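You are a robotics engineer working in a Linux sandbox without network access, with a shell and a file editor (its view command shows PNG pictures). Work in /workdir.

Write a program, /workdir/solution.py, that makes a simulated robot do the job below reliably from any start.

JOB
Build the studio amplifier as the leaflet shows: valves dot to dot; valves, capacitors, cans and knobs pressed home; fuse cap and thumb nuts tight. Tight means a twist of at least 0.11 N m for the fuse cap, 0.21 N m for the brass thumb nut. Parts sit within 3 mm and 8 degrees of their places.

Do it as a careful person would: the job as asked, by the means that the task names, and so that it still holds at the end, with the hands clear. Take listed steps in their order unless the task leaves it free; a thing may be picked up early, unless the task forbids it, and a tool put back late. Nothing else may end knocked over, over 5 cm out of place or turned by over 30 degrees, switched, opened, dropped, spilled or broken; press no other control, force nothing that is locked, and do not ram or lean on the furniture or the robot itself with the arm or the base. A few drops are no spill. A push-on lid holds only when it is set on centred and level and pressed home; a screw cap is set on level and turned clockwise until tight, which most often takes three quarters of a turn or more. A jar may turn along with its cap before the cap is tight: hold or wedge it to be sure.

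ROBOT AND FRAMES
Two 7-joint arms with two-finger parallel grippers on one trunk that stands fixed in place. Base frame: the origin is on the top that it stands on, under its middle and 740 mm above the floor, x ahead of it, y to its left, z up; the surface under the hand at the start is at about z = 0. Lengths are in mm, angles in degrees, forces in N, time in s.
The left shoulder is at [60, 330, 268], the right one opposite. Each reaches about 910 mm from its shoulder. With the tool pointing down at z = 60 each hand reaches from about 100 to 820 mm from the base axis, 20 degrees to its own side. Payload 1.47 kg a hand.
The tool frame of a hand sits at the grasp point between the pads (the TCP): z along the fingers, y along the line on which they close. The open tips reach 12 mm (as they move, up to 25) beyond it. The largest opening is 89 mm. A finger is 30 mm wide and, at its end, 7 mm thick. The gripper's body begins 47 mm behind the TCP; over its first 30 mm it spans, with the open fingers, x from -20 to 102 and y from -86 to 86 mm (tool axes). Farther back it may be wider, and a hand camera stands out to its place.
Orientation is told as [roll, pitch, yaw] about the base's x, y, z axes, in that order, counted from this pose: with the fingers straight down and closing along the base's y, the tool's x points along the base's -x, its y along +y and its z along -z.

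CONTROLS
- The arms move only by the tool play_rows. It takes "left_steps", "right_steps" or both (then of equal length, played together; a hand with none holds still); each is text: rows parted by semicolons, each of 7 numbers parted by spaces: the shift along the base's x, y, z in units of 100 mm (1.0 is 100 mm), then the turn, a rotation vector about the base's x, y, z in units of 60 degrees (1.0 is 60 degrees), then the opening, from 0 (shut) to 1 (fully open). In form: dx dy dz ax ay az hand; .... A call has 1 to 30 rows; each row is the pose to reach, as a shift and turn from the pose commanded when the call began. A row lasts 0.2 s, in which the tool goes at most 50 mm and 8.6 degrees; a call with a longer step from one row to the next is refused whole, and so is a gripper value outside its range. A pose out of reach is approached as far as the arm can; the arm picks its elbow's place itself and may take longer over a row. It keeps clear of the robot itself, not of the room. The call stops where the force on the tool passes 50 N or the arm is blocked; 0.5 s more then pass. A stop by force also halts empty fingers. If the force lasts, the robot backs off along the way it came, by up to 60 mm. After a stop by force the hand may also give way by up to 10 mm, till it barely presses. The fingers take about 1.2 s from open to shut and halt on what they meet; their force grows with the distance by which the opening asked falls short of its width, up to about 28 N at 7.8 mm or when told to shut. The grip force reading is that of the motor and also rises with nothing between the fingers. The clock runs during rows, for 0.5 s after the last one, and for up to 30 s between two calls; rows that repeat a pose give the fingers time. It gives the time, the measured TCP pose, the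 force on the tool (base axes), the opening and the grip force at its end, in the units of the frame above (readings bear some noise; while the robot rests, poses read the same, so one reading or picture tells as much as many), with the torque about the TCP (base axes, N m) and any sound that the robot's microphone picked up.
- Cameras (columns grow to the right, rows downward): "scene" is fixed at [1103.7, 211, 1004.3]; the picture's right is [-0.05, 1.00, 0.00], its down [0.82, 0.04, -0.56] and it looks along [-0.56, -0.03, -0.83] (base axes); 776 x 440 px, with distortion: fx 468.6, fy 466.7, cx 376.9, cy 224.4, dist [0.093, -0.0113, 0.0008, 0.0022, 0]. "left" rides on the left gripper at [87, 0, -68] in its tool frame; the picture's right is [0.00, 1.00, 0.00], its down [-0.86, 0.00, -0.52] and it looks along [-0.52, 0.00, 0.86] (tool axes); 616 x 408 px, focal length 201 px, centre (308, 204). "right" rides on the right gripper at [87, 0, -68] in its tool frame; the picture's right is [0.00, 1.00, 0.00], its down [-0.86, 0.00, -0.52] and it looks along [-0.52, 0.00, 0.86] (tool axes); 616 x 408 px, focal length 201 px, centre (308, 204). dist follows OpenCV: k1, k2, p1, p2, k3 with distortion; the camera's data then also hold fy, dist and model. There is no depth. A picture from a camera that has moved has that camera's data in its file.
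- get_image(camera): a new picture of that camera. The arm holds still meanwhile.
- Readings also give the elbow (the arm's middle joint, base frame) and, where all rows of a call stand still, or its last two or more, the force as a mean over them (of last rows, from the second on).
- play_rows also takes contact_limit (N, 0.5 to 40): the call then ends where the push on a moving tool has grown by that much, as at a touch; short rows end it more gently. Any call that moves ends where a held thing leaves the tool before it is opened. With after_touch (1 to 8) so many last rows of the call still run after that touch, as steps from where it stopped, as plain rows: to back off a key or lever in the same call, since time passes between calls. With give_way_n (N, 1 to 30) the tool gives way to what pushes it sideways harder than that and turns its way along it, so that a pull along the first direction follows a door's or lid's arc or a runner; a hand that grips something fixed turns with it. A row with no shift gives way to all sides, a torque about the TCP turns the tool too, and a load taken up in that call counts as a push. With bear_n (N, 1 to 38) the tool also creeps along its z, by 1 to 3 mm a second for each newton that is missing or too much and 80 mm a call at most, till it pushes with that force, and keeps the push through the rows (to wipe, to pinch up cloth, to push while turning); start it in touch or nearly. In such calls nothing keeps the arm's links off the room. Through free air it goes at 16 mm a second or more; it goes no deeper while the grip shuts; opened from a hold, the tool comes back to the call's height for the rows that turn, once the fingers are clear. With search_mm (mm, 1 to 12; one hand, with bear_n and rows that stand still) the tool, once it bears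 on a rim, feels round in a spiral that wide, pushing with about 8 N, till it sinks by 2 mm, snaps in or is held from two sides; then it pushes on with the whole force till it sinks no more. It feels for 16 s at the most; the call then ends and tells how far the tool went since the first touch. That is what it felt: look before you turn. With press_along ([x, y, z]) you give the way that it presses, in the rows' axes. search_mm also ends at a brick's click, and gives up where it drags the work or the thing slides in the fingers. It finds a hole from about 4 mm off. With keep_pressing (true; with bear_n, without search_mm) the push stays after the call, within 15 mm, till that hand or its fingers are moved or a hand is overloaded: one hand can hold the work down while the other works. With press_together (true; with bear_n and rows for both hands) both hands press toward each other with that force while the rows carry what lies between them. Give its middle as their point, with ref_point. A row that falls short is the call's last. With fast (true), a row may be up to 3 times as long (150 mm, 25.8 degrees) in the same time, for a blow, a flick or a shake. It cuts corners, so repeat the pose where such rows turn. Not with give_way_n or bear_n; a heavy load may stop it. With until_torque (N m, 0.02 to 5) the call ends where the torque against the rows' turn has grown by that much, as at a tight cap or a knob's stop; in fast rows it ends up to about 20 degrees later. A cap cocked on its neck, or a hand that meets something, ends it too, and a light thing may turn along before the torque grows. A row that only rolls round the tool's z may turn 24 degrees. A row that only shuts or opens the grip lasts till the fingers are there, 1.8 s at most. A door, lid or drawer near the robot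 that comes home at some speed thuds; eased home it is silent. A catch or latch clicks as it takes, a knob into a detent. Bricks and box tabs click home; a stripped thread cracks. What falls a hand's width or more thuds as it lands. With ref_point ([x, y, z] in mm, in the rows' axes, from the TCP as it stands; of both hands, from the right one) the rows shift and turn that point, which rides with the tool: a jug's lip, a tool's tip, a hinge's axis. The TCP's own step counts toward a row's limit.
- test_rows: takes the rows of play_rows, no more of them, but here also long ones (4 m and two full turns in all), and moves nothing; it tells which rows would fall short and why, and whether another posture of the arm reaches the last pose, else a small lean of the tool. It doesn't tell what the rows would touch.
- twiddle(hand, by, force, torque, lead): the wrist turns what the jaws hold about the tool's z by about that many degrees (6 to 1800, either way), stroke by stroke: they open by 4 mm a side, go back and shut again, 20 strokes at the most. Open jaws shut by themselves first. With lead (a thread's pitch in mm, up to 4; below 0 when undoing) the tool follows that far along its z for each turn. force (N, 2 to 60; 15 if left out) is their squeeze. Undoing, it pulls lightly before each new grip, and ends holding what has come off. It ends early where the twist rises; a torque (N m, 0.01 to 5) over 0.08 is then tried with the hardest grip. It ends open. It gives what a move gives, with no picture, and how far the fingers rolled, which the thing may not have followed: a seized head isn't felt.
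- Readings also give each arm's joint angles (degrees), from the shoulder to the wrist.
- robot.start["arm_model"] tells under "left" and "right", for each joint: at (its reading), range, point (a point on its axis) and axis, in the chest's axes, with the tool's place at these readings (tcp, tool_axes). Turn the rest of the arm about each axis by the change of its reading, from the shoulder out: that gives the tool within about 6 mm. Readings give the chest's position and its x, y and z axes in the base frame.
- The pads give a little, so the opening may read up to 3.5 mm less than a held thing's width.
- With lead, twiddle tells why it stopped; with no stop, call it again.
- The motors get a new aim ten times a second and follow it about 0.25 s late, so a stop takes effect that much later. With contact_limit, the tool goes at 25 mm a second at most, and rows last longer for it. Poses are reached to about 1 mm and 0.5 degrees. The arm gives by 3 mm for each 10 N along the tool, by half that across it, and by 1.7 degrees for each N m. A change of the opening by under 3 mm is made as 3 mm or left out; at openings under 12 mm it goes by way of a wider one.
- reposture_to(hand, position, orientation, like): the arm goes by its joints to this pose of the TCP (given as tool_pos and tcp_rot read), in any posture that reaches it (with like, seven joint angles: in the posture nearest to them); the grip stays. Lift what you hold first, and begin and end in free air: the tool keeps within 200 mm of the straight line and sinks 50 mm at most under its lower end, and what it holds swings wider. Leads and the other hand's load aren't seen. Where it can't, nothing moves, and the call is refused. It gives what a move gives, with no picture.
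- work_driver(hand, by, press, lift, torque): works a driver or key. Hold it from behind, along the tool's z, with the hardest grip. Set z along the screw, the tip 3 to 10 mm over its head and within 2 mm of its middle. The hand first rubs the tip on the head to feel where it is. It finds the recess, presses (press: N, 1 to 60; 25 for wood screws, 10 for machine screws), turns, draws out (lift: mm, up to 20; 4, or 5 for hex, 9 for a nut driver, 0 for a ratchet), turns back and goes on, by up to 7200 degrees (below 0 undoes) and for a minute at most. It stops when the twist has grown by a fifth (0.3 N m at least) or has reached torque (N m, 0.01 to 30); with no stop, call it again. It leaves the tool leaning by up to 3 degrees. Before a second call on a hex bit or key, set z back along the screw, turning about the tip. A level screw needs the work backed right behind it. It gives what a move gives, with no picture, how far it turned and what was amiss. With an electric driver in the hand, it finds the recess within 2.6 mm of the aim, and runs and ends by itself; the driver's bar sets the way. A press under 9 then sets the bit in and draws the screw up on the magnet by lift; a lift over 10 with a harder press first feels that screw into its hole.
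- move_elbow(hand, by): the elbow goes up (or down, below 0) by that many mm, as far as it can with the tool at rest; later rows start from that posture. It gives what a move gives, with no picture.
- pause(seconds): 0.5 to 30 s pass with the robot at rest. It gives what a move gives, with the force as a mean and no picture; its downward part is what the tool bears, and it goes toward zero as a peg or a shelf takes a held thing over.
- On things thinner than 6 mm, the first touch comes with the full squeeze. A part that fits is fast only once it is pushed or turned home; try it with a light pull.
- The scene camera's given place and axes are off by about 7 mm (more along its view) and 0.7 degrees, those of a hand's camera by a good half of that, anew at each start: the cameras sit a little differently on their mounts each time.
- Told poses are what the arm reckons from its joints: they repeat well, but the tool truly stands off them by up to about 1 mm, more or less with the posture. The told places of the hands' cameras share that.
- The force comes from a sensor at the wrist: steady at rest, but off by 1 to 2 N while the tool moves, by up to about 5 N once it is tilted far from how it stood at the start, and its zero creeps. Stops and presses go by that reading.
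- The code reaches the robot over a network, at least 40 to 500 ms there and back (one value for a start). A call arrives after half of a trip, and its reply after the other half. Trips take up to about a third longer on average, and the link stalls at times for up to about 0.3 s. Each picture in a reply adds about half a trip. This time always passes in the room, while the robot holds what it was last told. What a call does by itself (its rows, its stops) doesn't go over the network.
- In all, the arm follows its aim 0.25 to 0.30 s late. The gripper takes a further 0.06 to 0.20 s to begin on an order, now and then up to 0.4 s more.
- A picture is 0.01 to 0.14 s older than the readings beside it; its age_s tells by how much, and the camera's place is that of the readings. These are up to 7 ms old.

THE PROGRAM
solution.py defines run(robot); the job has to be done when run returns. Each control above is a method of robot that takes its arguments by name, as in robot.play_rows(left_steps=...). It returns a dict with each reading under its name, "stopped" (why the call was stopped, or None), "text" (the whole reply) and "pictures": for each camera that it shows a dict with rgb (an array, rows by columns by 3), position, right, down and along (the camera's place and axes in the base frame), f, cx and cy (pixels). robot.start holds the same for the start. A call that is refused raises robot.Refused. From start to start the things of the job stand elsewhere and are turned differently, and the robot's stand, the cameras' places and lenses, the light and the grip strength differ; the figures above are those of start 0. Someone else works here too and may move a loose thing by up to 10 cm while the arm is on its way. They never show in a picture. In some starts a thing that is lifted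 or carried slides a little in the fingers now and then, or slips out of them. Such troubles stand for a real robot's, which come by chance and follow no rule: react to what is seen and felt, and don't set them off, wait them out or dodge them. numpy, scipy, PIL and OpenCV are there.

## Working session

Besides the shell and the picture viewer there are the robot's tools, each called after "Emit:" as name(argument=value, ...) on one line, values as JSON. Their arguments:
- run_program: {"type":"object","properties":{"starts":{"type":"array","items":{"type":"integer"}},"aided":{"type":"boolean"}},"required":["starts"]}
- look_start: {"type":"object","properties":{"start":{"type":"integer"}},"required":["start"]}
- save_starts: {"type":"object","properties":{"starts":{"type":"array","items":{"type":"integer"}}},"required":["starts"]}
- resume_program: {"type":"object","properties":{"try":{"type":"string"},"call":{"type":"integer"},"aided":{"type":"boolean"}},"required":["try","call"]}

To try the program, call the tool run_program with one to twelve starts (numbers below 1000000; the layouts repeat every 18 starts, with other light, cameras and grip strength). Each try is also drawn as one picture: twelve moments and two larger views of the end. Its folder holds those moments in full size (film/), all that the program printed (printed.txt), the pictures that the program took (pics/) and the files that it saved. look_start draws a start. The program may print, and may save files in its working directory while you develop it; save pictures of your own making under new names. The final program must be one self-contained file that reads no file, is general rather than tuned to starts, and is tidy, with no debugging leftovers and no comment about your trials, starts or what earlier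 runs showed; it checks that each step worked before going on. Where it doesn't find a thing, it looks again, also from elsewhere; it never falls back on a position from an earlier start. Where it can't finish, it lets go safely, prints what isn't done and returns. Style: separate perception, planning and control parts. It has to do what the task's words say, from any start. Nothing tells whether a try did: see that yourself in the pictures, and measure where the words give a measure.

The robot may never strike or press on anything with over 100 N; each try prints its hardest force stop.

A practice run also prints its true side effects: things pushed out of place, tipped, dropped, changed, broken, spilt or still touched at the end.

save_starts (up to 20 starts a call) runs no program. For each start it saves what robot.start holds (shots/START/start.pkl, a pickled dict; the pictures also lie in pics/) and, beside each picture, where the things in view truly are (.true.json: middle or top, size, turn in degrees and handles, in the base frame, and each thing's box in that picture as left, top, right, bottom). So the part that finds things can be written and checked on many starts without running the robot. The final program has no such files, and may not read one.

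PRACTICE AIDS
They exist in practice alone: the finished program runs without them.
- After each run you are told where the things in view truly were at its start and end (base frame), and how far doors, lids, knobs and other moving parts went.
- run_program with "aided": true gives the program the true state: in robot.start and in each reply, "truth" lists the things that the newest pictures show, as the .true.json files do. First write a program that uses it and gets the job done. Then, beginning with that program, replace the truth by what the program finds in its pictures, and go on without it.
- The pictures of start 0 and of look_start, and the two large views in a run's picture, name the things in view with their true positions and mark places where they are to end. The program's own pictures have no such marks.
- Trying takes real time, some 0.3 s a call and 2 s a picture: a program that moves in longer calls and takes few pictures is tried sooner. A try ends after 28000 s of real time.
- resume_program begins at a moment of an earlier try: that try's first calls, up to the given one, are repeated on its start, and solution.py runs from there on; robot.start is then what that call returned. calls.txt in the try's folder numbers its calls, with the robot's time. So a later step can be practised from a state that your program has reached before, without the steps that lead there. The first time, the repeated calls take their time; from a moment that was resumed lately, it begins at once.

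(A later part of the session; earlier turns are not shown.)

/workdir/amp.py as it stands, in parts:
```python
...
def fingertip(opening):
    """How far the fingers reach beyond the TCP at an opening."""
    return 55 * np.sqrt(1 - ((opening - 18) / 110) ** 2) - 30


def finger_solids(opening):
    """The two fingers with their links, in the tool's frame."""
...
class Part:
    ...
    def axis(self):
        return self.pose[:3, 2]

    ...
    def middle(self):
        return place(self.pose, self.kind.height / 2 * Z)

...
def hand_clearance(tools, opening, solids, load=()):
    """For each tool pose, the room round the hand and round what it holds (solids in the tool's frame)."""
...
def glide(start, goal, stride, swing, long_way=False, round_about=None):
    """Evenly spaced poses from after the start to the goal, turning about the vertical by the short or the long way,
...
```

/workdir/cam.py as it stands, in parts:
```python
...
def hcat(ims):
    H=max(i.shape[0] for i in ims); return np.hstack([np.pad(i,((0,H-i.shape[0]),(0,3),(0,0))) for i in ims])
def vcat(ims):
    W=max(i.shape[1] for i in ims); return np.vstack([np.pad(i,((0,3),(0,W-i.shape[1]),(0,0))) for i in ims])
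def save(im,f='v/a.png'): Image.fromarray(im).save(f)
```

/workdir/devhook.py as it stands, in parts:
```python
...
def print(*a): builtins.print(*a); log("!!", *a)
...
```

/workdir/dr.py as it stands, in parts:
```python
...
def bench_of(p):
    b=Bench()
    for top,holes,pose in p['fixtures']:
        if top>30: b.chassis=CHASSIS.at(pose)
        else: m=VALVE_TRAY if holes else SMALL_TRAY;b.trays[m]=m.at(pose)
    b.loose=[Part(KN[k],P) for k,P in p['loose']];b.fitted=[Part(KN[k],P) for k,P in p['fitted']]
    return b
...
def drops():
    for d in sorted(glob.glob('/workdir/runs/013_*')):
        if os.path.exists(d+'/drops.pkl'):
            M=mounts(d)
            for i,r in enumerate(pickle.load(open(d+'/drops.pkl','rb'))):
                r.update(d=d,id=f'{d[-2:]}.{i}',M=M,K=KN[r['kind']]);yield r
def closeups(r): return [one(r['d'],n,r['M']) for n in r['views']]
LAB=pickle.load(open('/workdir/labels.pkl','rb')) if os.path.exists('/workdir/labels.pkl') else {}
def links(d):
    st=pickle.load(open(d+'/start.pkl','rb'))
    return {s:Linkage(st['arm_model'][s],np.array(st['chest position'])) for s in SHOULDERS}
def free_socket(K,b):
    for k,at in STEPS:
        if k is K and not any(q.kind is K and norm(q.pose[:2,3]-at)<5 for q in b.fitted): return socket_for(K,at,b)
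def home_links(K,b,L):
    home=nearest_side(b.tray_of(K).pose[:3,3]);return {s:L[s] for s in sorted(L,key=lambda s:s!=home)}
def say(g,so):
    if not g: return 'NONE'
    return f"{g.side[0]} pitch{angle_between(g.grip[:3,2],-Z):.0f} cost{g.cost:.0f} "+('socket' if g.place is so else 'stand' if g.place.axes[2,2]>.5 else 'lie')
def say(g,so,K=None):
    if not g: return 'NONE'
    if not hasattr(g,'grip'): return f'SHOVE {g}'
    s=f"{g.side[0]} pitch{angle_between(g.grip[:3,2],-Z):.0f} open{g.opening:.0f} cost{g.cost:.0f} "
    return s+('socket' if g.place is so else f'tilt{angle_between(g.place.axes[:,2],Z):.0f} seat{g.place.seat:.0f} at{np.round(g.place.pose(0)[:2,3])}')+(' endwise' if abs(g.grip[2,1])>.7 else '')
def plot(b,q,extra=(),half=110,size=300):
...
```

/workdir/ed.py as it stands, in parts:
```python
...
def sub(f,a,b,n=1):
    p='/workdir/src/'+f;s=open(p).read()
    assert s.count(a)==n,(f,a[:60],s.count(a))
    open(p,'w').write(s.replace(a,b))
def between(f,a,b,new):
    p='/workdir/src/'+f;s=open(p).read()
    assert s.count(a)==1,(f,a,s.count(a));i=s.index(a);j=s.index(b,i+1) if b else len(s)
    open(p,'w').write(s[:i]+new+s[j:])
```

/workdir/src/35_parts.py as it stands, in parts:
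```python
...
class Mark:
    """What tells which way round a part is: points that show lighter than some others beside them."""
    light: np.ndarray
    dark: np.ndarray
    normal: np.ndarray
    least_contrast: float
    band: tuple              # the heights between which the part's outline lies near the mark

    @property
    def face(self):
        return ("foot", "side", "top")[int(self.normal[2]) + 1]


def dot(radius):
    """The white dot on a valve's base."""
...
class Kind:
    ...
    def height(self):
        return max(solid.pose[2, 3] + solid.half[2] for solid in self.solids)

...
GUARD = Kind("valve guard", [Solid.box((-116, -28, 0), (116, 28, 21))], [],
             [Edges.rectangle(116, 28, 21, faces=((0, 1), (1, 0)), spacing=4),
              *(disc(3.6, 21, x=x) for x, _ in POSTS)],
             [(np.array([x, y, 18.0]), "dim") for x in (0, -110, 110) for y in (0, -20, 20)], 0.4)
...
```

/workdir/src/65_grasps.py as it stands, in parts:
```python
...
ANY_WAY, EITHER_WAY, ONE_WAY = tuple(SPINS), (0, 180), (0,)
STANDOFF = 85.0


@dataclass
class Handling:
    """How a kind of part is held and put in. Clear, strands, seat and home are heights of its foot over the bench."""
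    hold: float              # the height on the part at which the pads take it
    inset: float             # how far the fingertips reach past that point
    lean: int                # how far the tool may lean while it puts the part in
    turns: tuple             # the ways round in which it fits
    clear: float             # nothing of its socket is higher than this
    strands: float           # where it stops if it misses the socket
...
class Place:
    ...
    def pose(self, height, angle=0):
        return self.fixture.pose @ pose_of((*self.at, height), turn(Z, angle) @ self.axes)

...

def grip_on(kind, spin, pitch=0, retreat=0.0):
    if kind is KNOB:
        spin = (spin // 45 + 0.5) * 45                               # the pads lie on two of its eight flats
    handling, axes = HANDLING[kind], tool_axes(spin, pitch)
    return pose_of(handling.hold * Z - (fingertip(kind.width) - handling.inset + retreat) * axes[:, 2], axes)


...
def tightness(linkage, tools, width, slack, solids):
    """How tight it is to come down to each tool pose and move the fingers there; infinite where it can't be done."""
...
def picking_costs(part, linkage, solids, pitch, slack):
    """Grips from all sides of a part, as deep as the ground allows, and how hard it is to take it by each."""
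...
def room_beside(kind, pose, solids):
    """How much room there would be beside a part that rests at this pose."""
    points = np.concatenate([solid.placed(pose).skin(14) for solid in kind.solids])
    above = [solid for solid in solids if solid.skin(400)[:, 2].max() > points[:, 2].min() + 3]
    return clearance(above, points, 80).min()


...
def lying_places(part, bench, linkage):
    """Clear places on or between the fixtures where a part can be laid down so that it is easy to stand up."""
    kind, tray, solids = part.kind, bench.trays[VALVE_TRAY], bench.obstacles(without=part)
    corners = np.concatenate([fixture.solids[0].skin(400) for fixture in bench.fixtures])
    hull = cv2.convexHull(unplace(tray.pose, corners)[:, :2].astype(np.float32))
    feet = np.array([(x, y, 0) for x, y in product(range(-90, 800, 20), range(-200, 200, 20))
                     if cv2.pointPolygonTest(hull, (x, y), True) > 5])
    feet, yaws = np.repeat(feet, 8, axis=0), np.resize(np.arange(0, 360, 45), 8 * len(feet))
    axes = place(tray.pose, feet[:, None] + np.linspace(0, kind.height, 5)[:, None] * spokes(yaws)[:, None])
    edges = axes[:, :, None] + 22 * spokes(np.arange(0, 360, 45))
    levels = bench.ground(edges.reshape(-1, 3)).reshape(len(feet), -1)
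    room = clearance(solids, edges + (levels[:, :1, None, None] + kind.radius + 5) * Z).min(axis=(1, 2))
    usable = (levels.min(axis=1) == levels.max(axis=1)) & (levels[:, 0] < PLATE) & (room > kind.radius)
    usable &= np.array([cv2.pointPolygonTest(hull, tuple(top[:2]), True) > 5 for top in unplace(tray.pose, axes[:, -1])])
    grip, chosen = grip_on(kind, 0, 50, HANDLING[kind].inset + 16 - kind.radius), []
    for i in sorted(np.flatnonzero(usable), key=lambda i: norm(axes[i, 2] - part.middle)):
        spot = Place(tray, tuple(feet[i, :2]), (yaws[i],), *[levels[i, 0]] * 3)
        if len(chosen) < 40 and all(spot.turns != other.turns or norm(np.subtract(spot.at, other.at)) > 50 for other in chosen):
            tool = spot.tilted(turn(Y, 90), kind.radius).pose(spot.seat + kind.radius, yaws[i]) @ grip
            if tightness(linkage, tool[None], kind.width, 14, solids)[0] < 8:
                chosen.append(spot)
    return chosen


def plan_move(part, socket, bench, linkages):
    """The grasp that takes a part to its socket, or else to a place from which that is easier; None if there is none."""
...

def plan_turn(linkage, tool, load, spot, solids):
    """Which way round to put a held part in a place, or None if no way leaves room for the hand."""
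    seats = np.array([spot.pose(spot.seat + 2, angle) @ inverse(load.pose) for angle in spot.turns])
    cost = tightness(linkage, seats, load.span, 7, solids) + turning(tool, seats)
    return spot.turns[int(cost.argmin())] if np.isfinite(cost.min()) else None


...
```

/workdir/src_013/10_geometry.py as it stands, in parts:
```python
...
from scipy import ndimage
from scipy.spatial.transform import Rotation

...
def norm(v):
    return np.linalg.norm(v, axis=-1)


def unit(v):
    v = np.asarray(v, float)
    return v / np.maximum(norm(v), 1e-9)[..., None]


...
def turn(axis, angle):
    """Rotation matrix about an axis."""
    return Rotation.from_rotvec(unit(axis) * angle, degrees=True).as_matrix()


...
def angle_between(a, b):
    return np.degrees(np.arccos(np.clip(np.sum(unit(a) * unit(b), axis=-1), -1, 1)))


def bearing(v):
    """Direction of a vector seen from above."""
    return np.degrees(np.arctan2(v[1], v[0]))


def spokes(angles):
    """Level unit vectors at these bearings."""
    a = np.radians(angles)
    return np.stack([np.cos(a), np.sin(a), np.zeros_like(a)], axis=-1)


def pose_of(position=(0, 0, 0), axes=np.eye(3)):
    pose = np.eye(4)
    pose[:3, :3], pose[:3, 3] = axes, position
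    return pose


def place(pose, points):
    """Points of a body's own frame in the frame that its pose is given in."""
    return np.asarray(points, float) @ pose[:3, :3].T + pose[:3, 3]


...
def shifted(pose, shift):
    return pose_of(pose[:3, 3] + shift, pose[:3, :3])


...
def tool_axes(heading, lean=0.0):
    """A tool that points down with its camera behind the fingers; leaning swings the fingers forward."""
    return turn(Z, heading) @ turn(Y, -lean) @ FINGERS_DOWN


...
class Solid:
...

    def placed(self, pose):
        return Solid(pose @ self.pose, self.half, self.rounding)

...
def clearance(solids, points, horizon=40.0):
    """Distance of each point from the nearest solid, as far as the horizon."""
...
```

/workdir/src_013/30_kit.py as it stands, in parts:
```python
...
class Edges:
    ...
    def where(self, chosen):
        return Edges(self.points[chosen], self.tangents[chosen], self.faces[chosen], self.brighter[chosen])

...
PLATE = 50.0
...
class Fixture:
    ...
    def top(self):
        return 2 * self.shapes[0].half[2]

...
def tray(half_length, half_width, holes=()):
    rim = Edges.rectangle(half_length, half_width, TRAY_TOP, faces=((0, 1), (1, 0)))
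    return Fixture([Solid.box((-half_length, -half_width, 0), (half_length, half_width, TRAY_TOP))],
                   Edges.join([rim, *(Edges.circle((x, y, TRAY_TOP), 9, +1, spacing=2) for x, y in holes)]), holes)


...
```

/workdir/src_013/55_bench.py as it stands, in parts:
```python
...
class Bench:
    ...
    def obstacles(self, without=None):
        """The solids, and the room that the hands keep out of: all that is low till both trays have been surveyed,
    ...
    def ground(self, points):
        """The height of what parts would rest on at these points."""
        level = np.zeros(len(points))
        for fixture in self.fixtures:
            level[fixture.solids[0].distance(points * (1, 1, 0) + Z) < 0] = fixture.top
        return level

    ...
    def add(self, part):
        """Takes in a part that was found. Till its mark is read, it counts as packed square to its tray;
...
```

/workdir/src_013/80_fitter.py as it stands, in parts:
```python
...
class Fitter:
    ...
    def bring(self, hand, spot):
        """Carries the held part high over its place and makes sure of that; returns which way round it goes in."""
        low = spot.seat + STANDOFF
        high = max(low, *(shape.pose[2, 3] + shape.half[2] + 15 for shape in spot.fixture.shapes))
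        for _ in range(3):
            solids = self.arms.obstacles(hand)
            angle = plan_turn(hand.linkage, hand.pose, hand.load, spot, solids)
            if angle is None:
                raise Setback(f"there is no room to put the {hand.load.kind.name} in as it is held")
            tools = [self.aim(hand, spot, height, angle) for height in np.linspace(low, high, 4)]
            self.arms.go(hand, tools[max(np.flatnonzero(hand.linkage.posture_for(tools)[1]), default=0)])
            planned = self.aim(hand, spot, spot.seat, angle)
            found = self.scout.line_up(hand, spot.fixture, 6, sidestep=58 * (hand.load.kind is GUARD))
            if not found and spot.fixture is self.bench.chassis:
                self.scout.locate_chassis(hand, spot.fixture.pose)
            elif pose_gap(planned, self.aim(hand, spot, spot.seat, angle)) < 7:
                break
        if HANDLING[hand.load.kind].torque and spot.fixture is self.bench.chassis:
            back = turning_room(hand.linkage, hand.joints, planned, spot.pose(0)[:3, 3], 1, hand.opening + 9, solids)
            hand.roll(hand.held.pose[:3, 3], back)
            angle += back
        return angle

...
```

View /workdir/v/a.png

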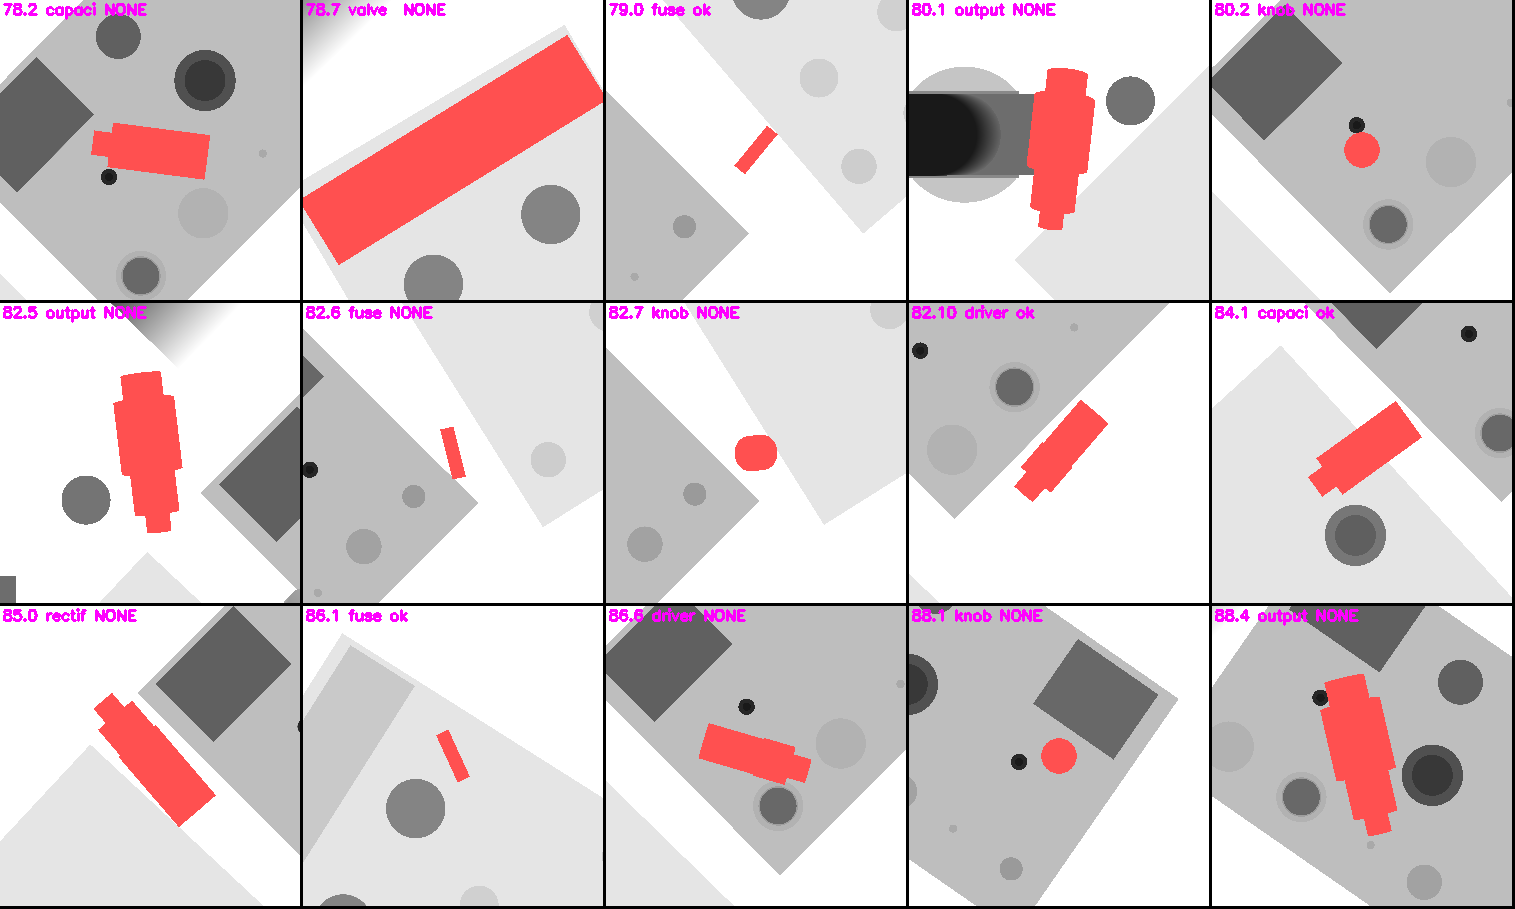

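```bash
cd /workdir; export OMP_NUM_THREADS=1 OPENBLAS_NUM_THREADS=1; cat > e1.py <<'EOF'
from ed import *
sub('10_geometry.py','''    def placed(self, pose):
''','''    @property
    def top(self):
        return self.pose[2, 3] + np.abs(self.pose[2, :3]) @ self.half

    def placed(self, pose):
''')
sub('35_parts.py','max(solid.pose[2, 3] + solid.half[2] for solid in self.solids)','max(solid.top for solid in self.solids)')
sub('30_kit.py','return 2 * self.shapes[0].half[2]','return self.shapes[0].top')
sub('80_fitter.py','*(shape.pose[2, 3] + shape.half[2] + 15 for shape in spot.fixture.shapes)','*(shape.top + 15 for shape in spot.fixture.shapes)')
sub('65_grasps.py','''    above = [solid for solid in solids if solid.skin(400)[:, 2].max() > points[:, 2].min() + 3]
    return clearance(above, points, 80).min()
''','''    return clearance([solid for solid in solids if solid.top > points[:, 2].min() + 3], points, 80).min()
''')
sub('55_bench.py','''    @property
    def missing(self):
''','''    def outside(self, points):
        """How far points lie outside the outline round all fixtures, within which there surely is bench."""
        corners = np.concatenate([fixture.solids[0].skin(400) for fixture in self.fixtures])
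        return (points[..., :2] @ (sides := ConvexHull(corners[:, :2]).equations)[:, :2].T + sides[:, 2]).max(axis=-1)

    @property
    def missing(self):
''')
sub('55_bench.py','''        return (points[..., :2] @ (sides := ConvexHull(corners[:, :2]).equations)[:, :2].T + sides[:, 2]).max(axis=-1)
''','''        sides = ConvexHull(corners[:, :2]).equations
        return (points[..., :2] @ sides[:, :2].T + sides[:, 2]).max(axis=-1)
''')
sub('55_bench.py','''        level = np.zeros(len(points))
''','''        level = np.zeros(points.shape[:-1])
''')
sub('10_geometry.py','from scipy.spatial.transform','from scipy.spatial import ConvexHull\nfrom scipy.spatial.transform')
between('65_grasps.py','    corners = np.concatenate([fixture.solids[0].skin(400) for fixture in bench.fixtures])','    grip, chosen = grip_on(kind, 0, 50','''    feet, yaws = np.hsplit(np.array(list(product(range(-90, 800, 20), range(-200, 200, 20), [0], range(0, 360, 45)))), [3])
    axes = place(tray.pose, feet[:, None] + np.linspace(0, kind.height, 5)[:, None] * spokes(yaws))
    edges = (axes[:, :, None] + 22 * spokes(np.arange(0, 360, 45))).reshape(len(feet), -1, 3)
    levels = bench.ground(edges)
    usable = (np.ptp(levels, axis=1) == 0) & (levels[:, 0] < PLATE) & (bench.outside(axes).max(axis=1) < -5)
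    usable[usable] = clearance(solids, edges[usable] + (levels[usable, :, None] + kind.radius + 5) * Z).min(axis=1) > kind.radius
''')
sub('65_grasps.py','tuple(feet[i, :2]), (yaws[i],), ','tuple(feet[i, :2]), tuple(yaws[i]), ')
sub('65_grasps.py','.pose(spot.seat + kind.radius, yaws[i]) @ grip','.pose(spot.seat + kind.radius, *spot.turns) @ grip')
sub('65_grasps.py','''def plan_turn(''','''def shifts_to_room(part, bench, solids):
    """Level shifts, as direction and distance, by which a part can slide to where a hand has more room; the best first."""
    skin = np.concatenate([solid.skin(8) for solid in part.solids])
    walls = [solid for solid in solids if solid.top > skin[:, 2].min() + 3]
    angles, distances = np.arange(0, 360, 15), np.arange(0, 241, 8)
    ways = spokes(angles + bearing(part.axis))
    shifts = ways[:, None] * distances[:, None]
    middles, touching = part.middle + shifts, min(clearance(walls, skin).min(), 0)
    free = ((clearance(walls, shifts[:, :, None] + skin, 1).min(axis=2) > touching - 1.5)
            & (bench.outside(middles) < max(30, bench.outside(part.middle)))
            & ((bench.ground(middles + 12 * ways[:, None]) == PLATE) == (bench.ground(part.middle) == PLATE)))
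    heights, needs = np.array([(0, part.kind.radius + 18), (30, 45), (75, 60), (115, 70)]).T
    room = np.minimum((clearance(walls, middles[:, :, None] + heights[:, None] * Z, 80) - needs).min(axis=2), 0)
    aslant = 6 * np.sin(np.radians(2 * angles[:, None])) ** 2 * (abs(part.axis[2]) < 0.7)
    gain = np.where(np.logical_and.accumulate(free, axis=1), room - room[0, 0] - distances / 25 - aslant, 0)
    return [(ways[i], distances[gain[i].argmax()]) for i in np.argsort(-gain.max(axis=1)) if gain[i].max() > 2]


def plan_shove(part, bench, linkages):
    """How shut fingers can push a part that no grasp reaches to where there is more room, or None."""
    solids, fingers = bench.obstacles(without=part), np.concatenate([solid.skin(7) for solid in finger_solids(0)[:4]])
    leans = [(0, 0), *product((20, 40), range(0, 360, 45))]
    for way, distance in shifts_to_room(part, bench, solids):
        starts, priors = [], []
        for heading, (lean, toward), aside, rise in product(range(0, 360, 90), leans, (0, -0.5, 0.5), (-0.4, 0.3)):
            axes = turn(spokes(toward), lean) @ tool_axes(bearing(way) + heading)
            tips = part.middle + aside * part.kind.radius * np.cross(Z, way) - fingertip(0) * axes[:, 2]
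            tips[2] = part.middle[2] + rise * part.kind.radius - (fingers @ axes[2]).min()
            gaps = clearance(part.solids, tips + fingers @ axes.T - np.arange(0, 120, 2)[:, None, None] * way).min(axis=1)
            starts.append(pose_of(tips - 2 * np.argmax(gaps > SHOVE_GAP - 1) * way, axes))
            priors.append(lean / 10 + 6 * abs(aside) + 3 * rise + 2 * (heading % 180 == 0))
        for side, linkage in linkages.items():
            cost = priors + tightness(linkage, np.array(starts), 0, 0, [*solids, *part.solids])
            for i in np.argsort(cost)[:min(40, np.isfinite(cost).sum())]:
                end = shifted(starts[i], (distance + SHOVE_GAP) * way)
                if np.isfinite(tightness(linkage, np.array(glide(starts[i], end, 12, 8)), 0, 0, solids)).all():
                    return Shove(side, starts[i], end)
    return None


def plan_turn(''')
sub('65_grasps.py','''def grip_on(kind''','''@dataclass
class Shove:
    side: str
    start: np.ndarray        # the poses of the shut fingers
    end: np.ndarray


def grip_on(kind''')
sub('65_grasps.py','STANDOFF = 85.0\n','STANDOFF, SHOVE_GAP = 85.0, 5.0\n')
EOF
python e1.py; ./mk.sh
cat > t.py <<'EOF'
from dr import *
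ims=[]
for r in drops():
    if r['id'] not in sys.argv[1:]: continue
    K=r['K'];b=bench_of(closeups(r)[0].p);q=Part(K,LAB[r['id']]);b.add(q);so=free_socket(K,b);L=home_links(K,b,links(r['d']));t=time.time()
    s=plan_shove(q,b,L);ex=[];txt='NONE';t=time.time()-t
    if s:
        d=s.end[:3,3]-s.start[:3,3];old=q.pose;q.pose=shifted(q.pose,d-SHOVE_GAP*unit(d));ex=[(q.solids,(0,255,0)),([x.placed(s.start) for x in finger_solids(0)[:2]],(0,0,255))]
        txt=f'{s.side} {norm(d):.0f} lean{angle_between(s.start[:3,2],-Z):.0f} then '+say(plan_move(q,so,b,L),so);q.pose=old
    print(r['id'],K.name,f'{t:.0f}s',txt,[int(x[1]) for x in shifts_to_room(q,b,b.obstacles(without=q))],flush=True)
    im=plot(b,q,ex,150);cv2.putText(im,f"{r['id']} {K.name[:6]}",(2,14),0,.5,(255,0,255),2);ims.append(im)
save(vcat([hcat(ims[i:i+5]) for i in range(0,len(ims),5)]))
EOF
python t.py 78.2 80.1 80.2 82.5 82.6 82.7 85.0 86.6 88.1 88.4
python - <<'EOF'
from dr import *
r=[r for r in drops() if r['id']=='78.7'][0];K=GUARD
b=bench_of(closeups(r)[0].p);q=Part(K,LAB[r['id']]);b.add(q);L=links(r['d']);S=b.obstacles(without=q);so=free_socket(K,b)
print(picking_costs(q,L['left'],S,0,14)[1][[0,18]],[(p.kind.name,p.middle) for p in b.assembly])
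g=grip_on(K,0);print(hand_clearance([q.pose@g,q.pose@grip_on(K,180)],70,S),tightness(L['left'],np.array([so.pose(so.seat,a)@g for a in (0,180)]),56,9,S))
EOF
```

```text
78.2 capacitor 5s right 21 lean40 then NONE [144, 32, 16, 16, 16, 8, 8, 8, 16]
80.1 output valve 0s NONE []
80.2 knob 10s left 37 lean40 then l pitch10 open40 cost18 tilt0 seat20 at[749. 269.] [80, 48, 40, 48, 48, 32, 32, 32, 24, 40, 24, 24, 24, 32, 40]
82.5 output valve 0s NONE []
82.6 fuse 8s NONE [224, 64, 24, 16, 8, 8, 16, 8, 16, 16]
82.7 knob 0s NONE []
85.0 rectifier valve 2s right 77 lean0 then r pitch100 open51 cost11 tilt90 seat38 at[247. -66.] [72]
86.6 driver valve 2s right 53 lean40 then r pitch100 open43 cost23 tilt90 seat34 at[198. -10.] [48, 16, 16, 8]
88.1 knob 13s left 13 lean40 then NONE [64, 112, 48, 40, 64, 72, 64, 32, 64, 16, 16, 8, 8, 8, 8, 8, 8]
88.4 output valve 5s NONE [8, 8, 40]
[inf inf] [('knob', array([509.52, 150.89,  62.  ])), ('capacitor', array([335.54, 168.94,  79.5 ])), ('driver valve', array([352.14,  -7.09,  76.  ])), ('output valve', array([399.24, 136.54,  94.5 ]))]
[-7.35 -7.35] [0. 0.]
```

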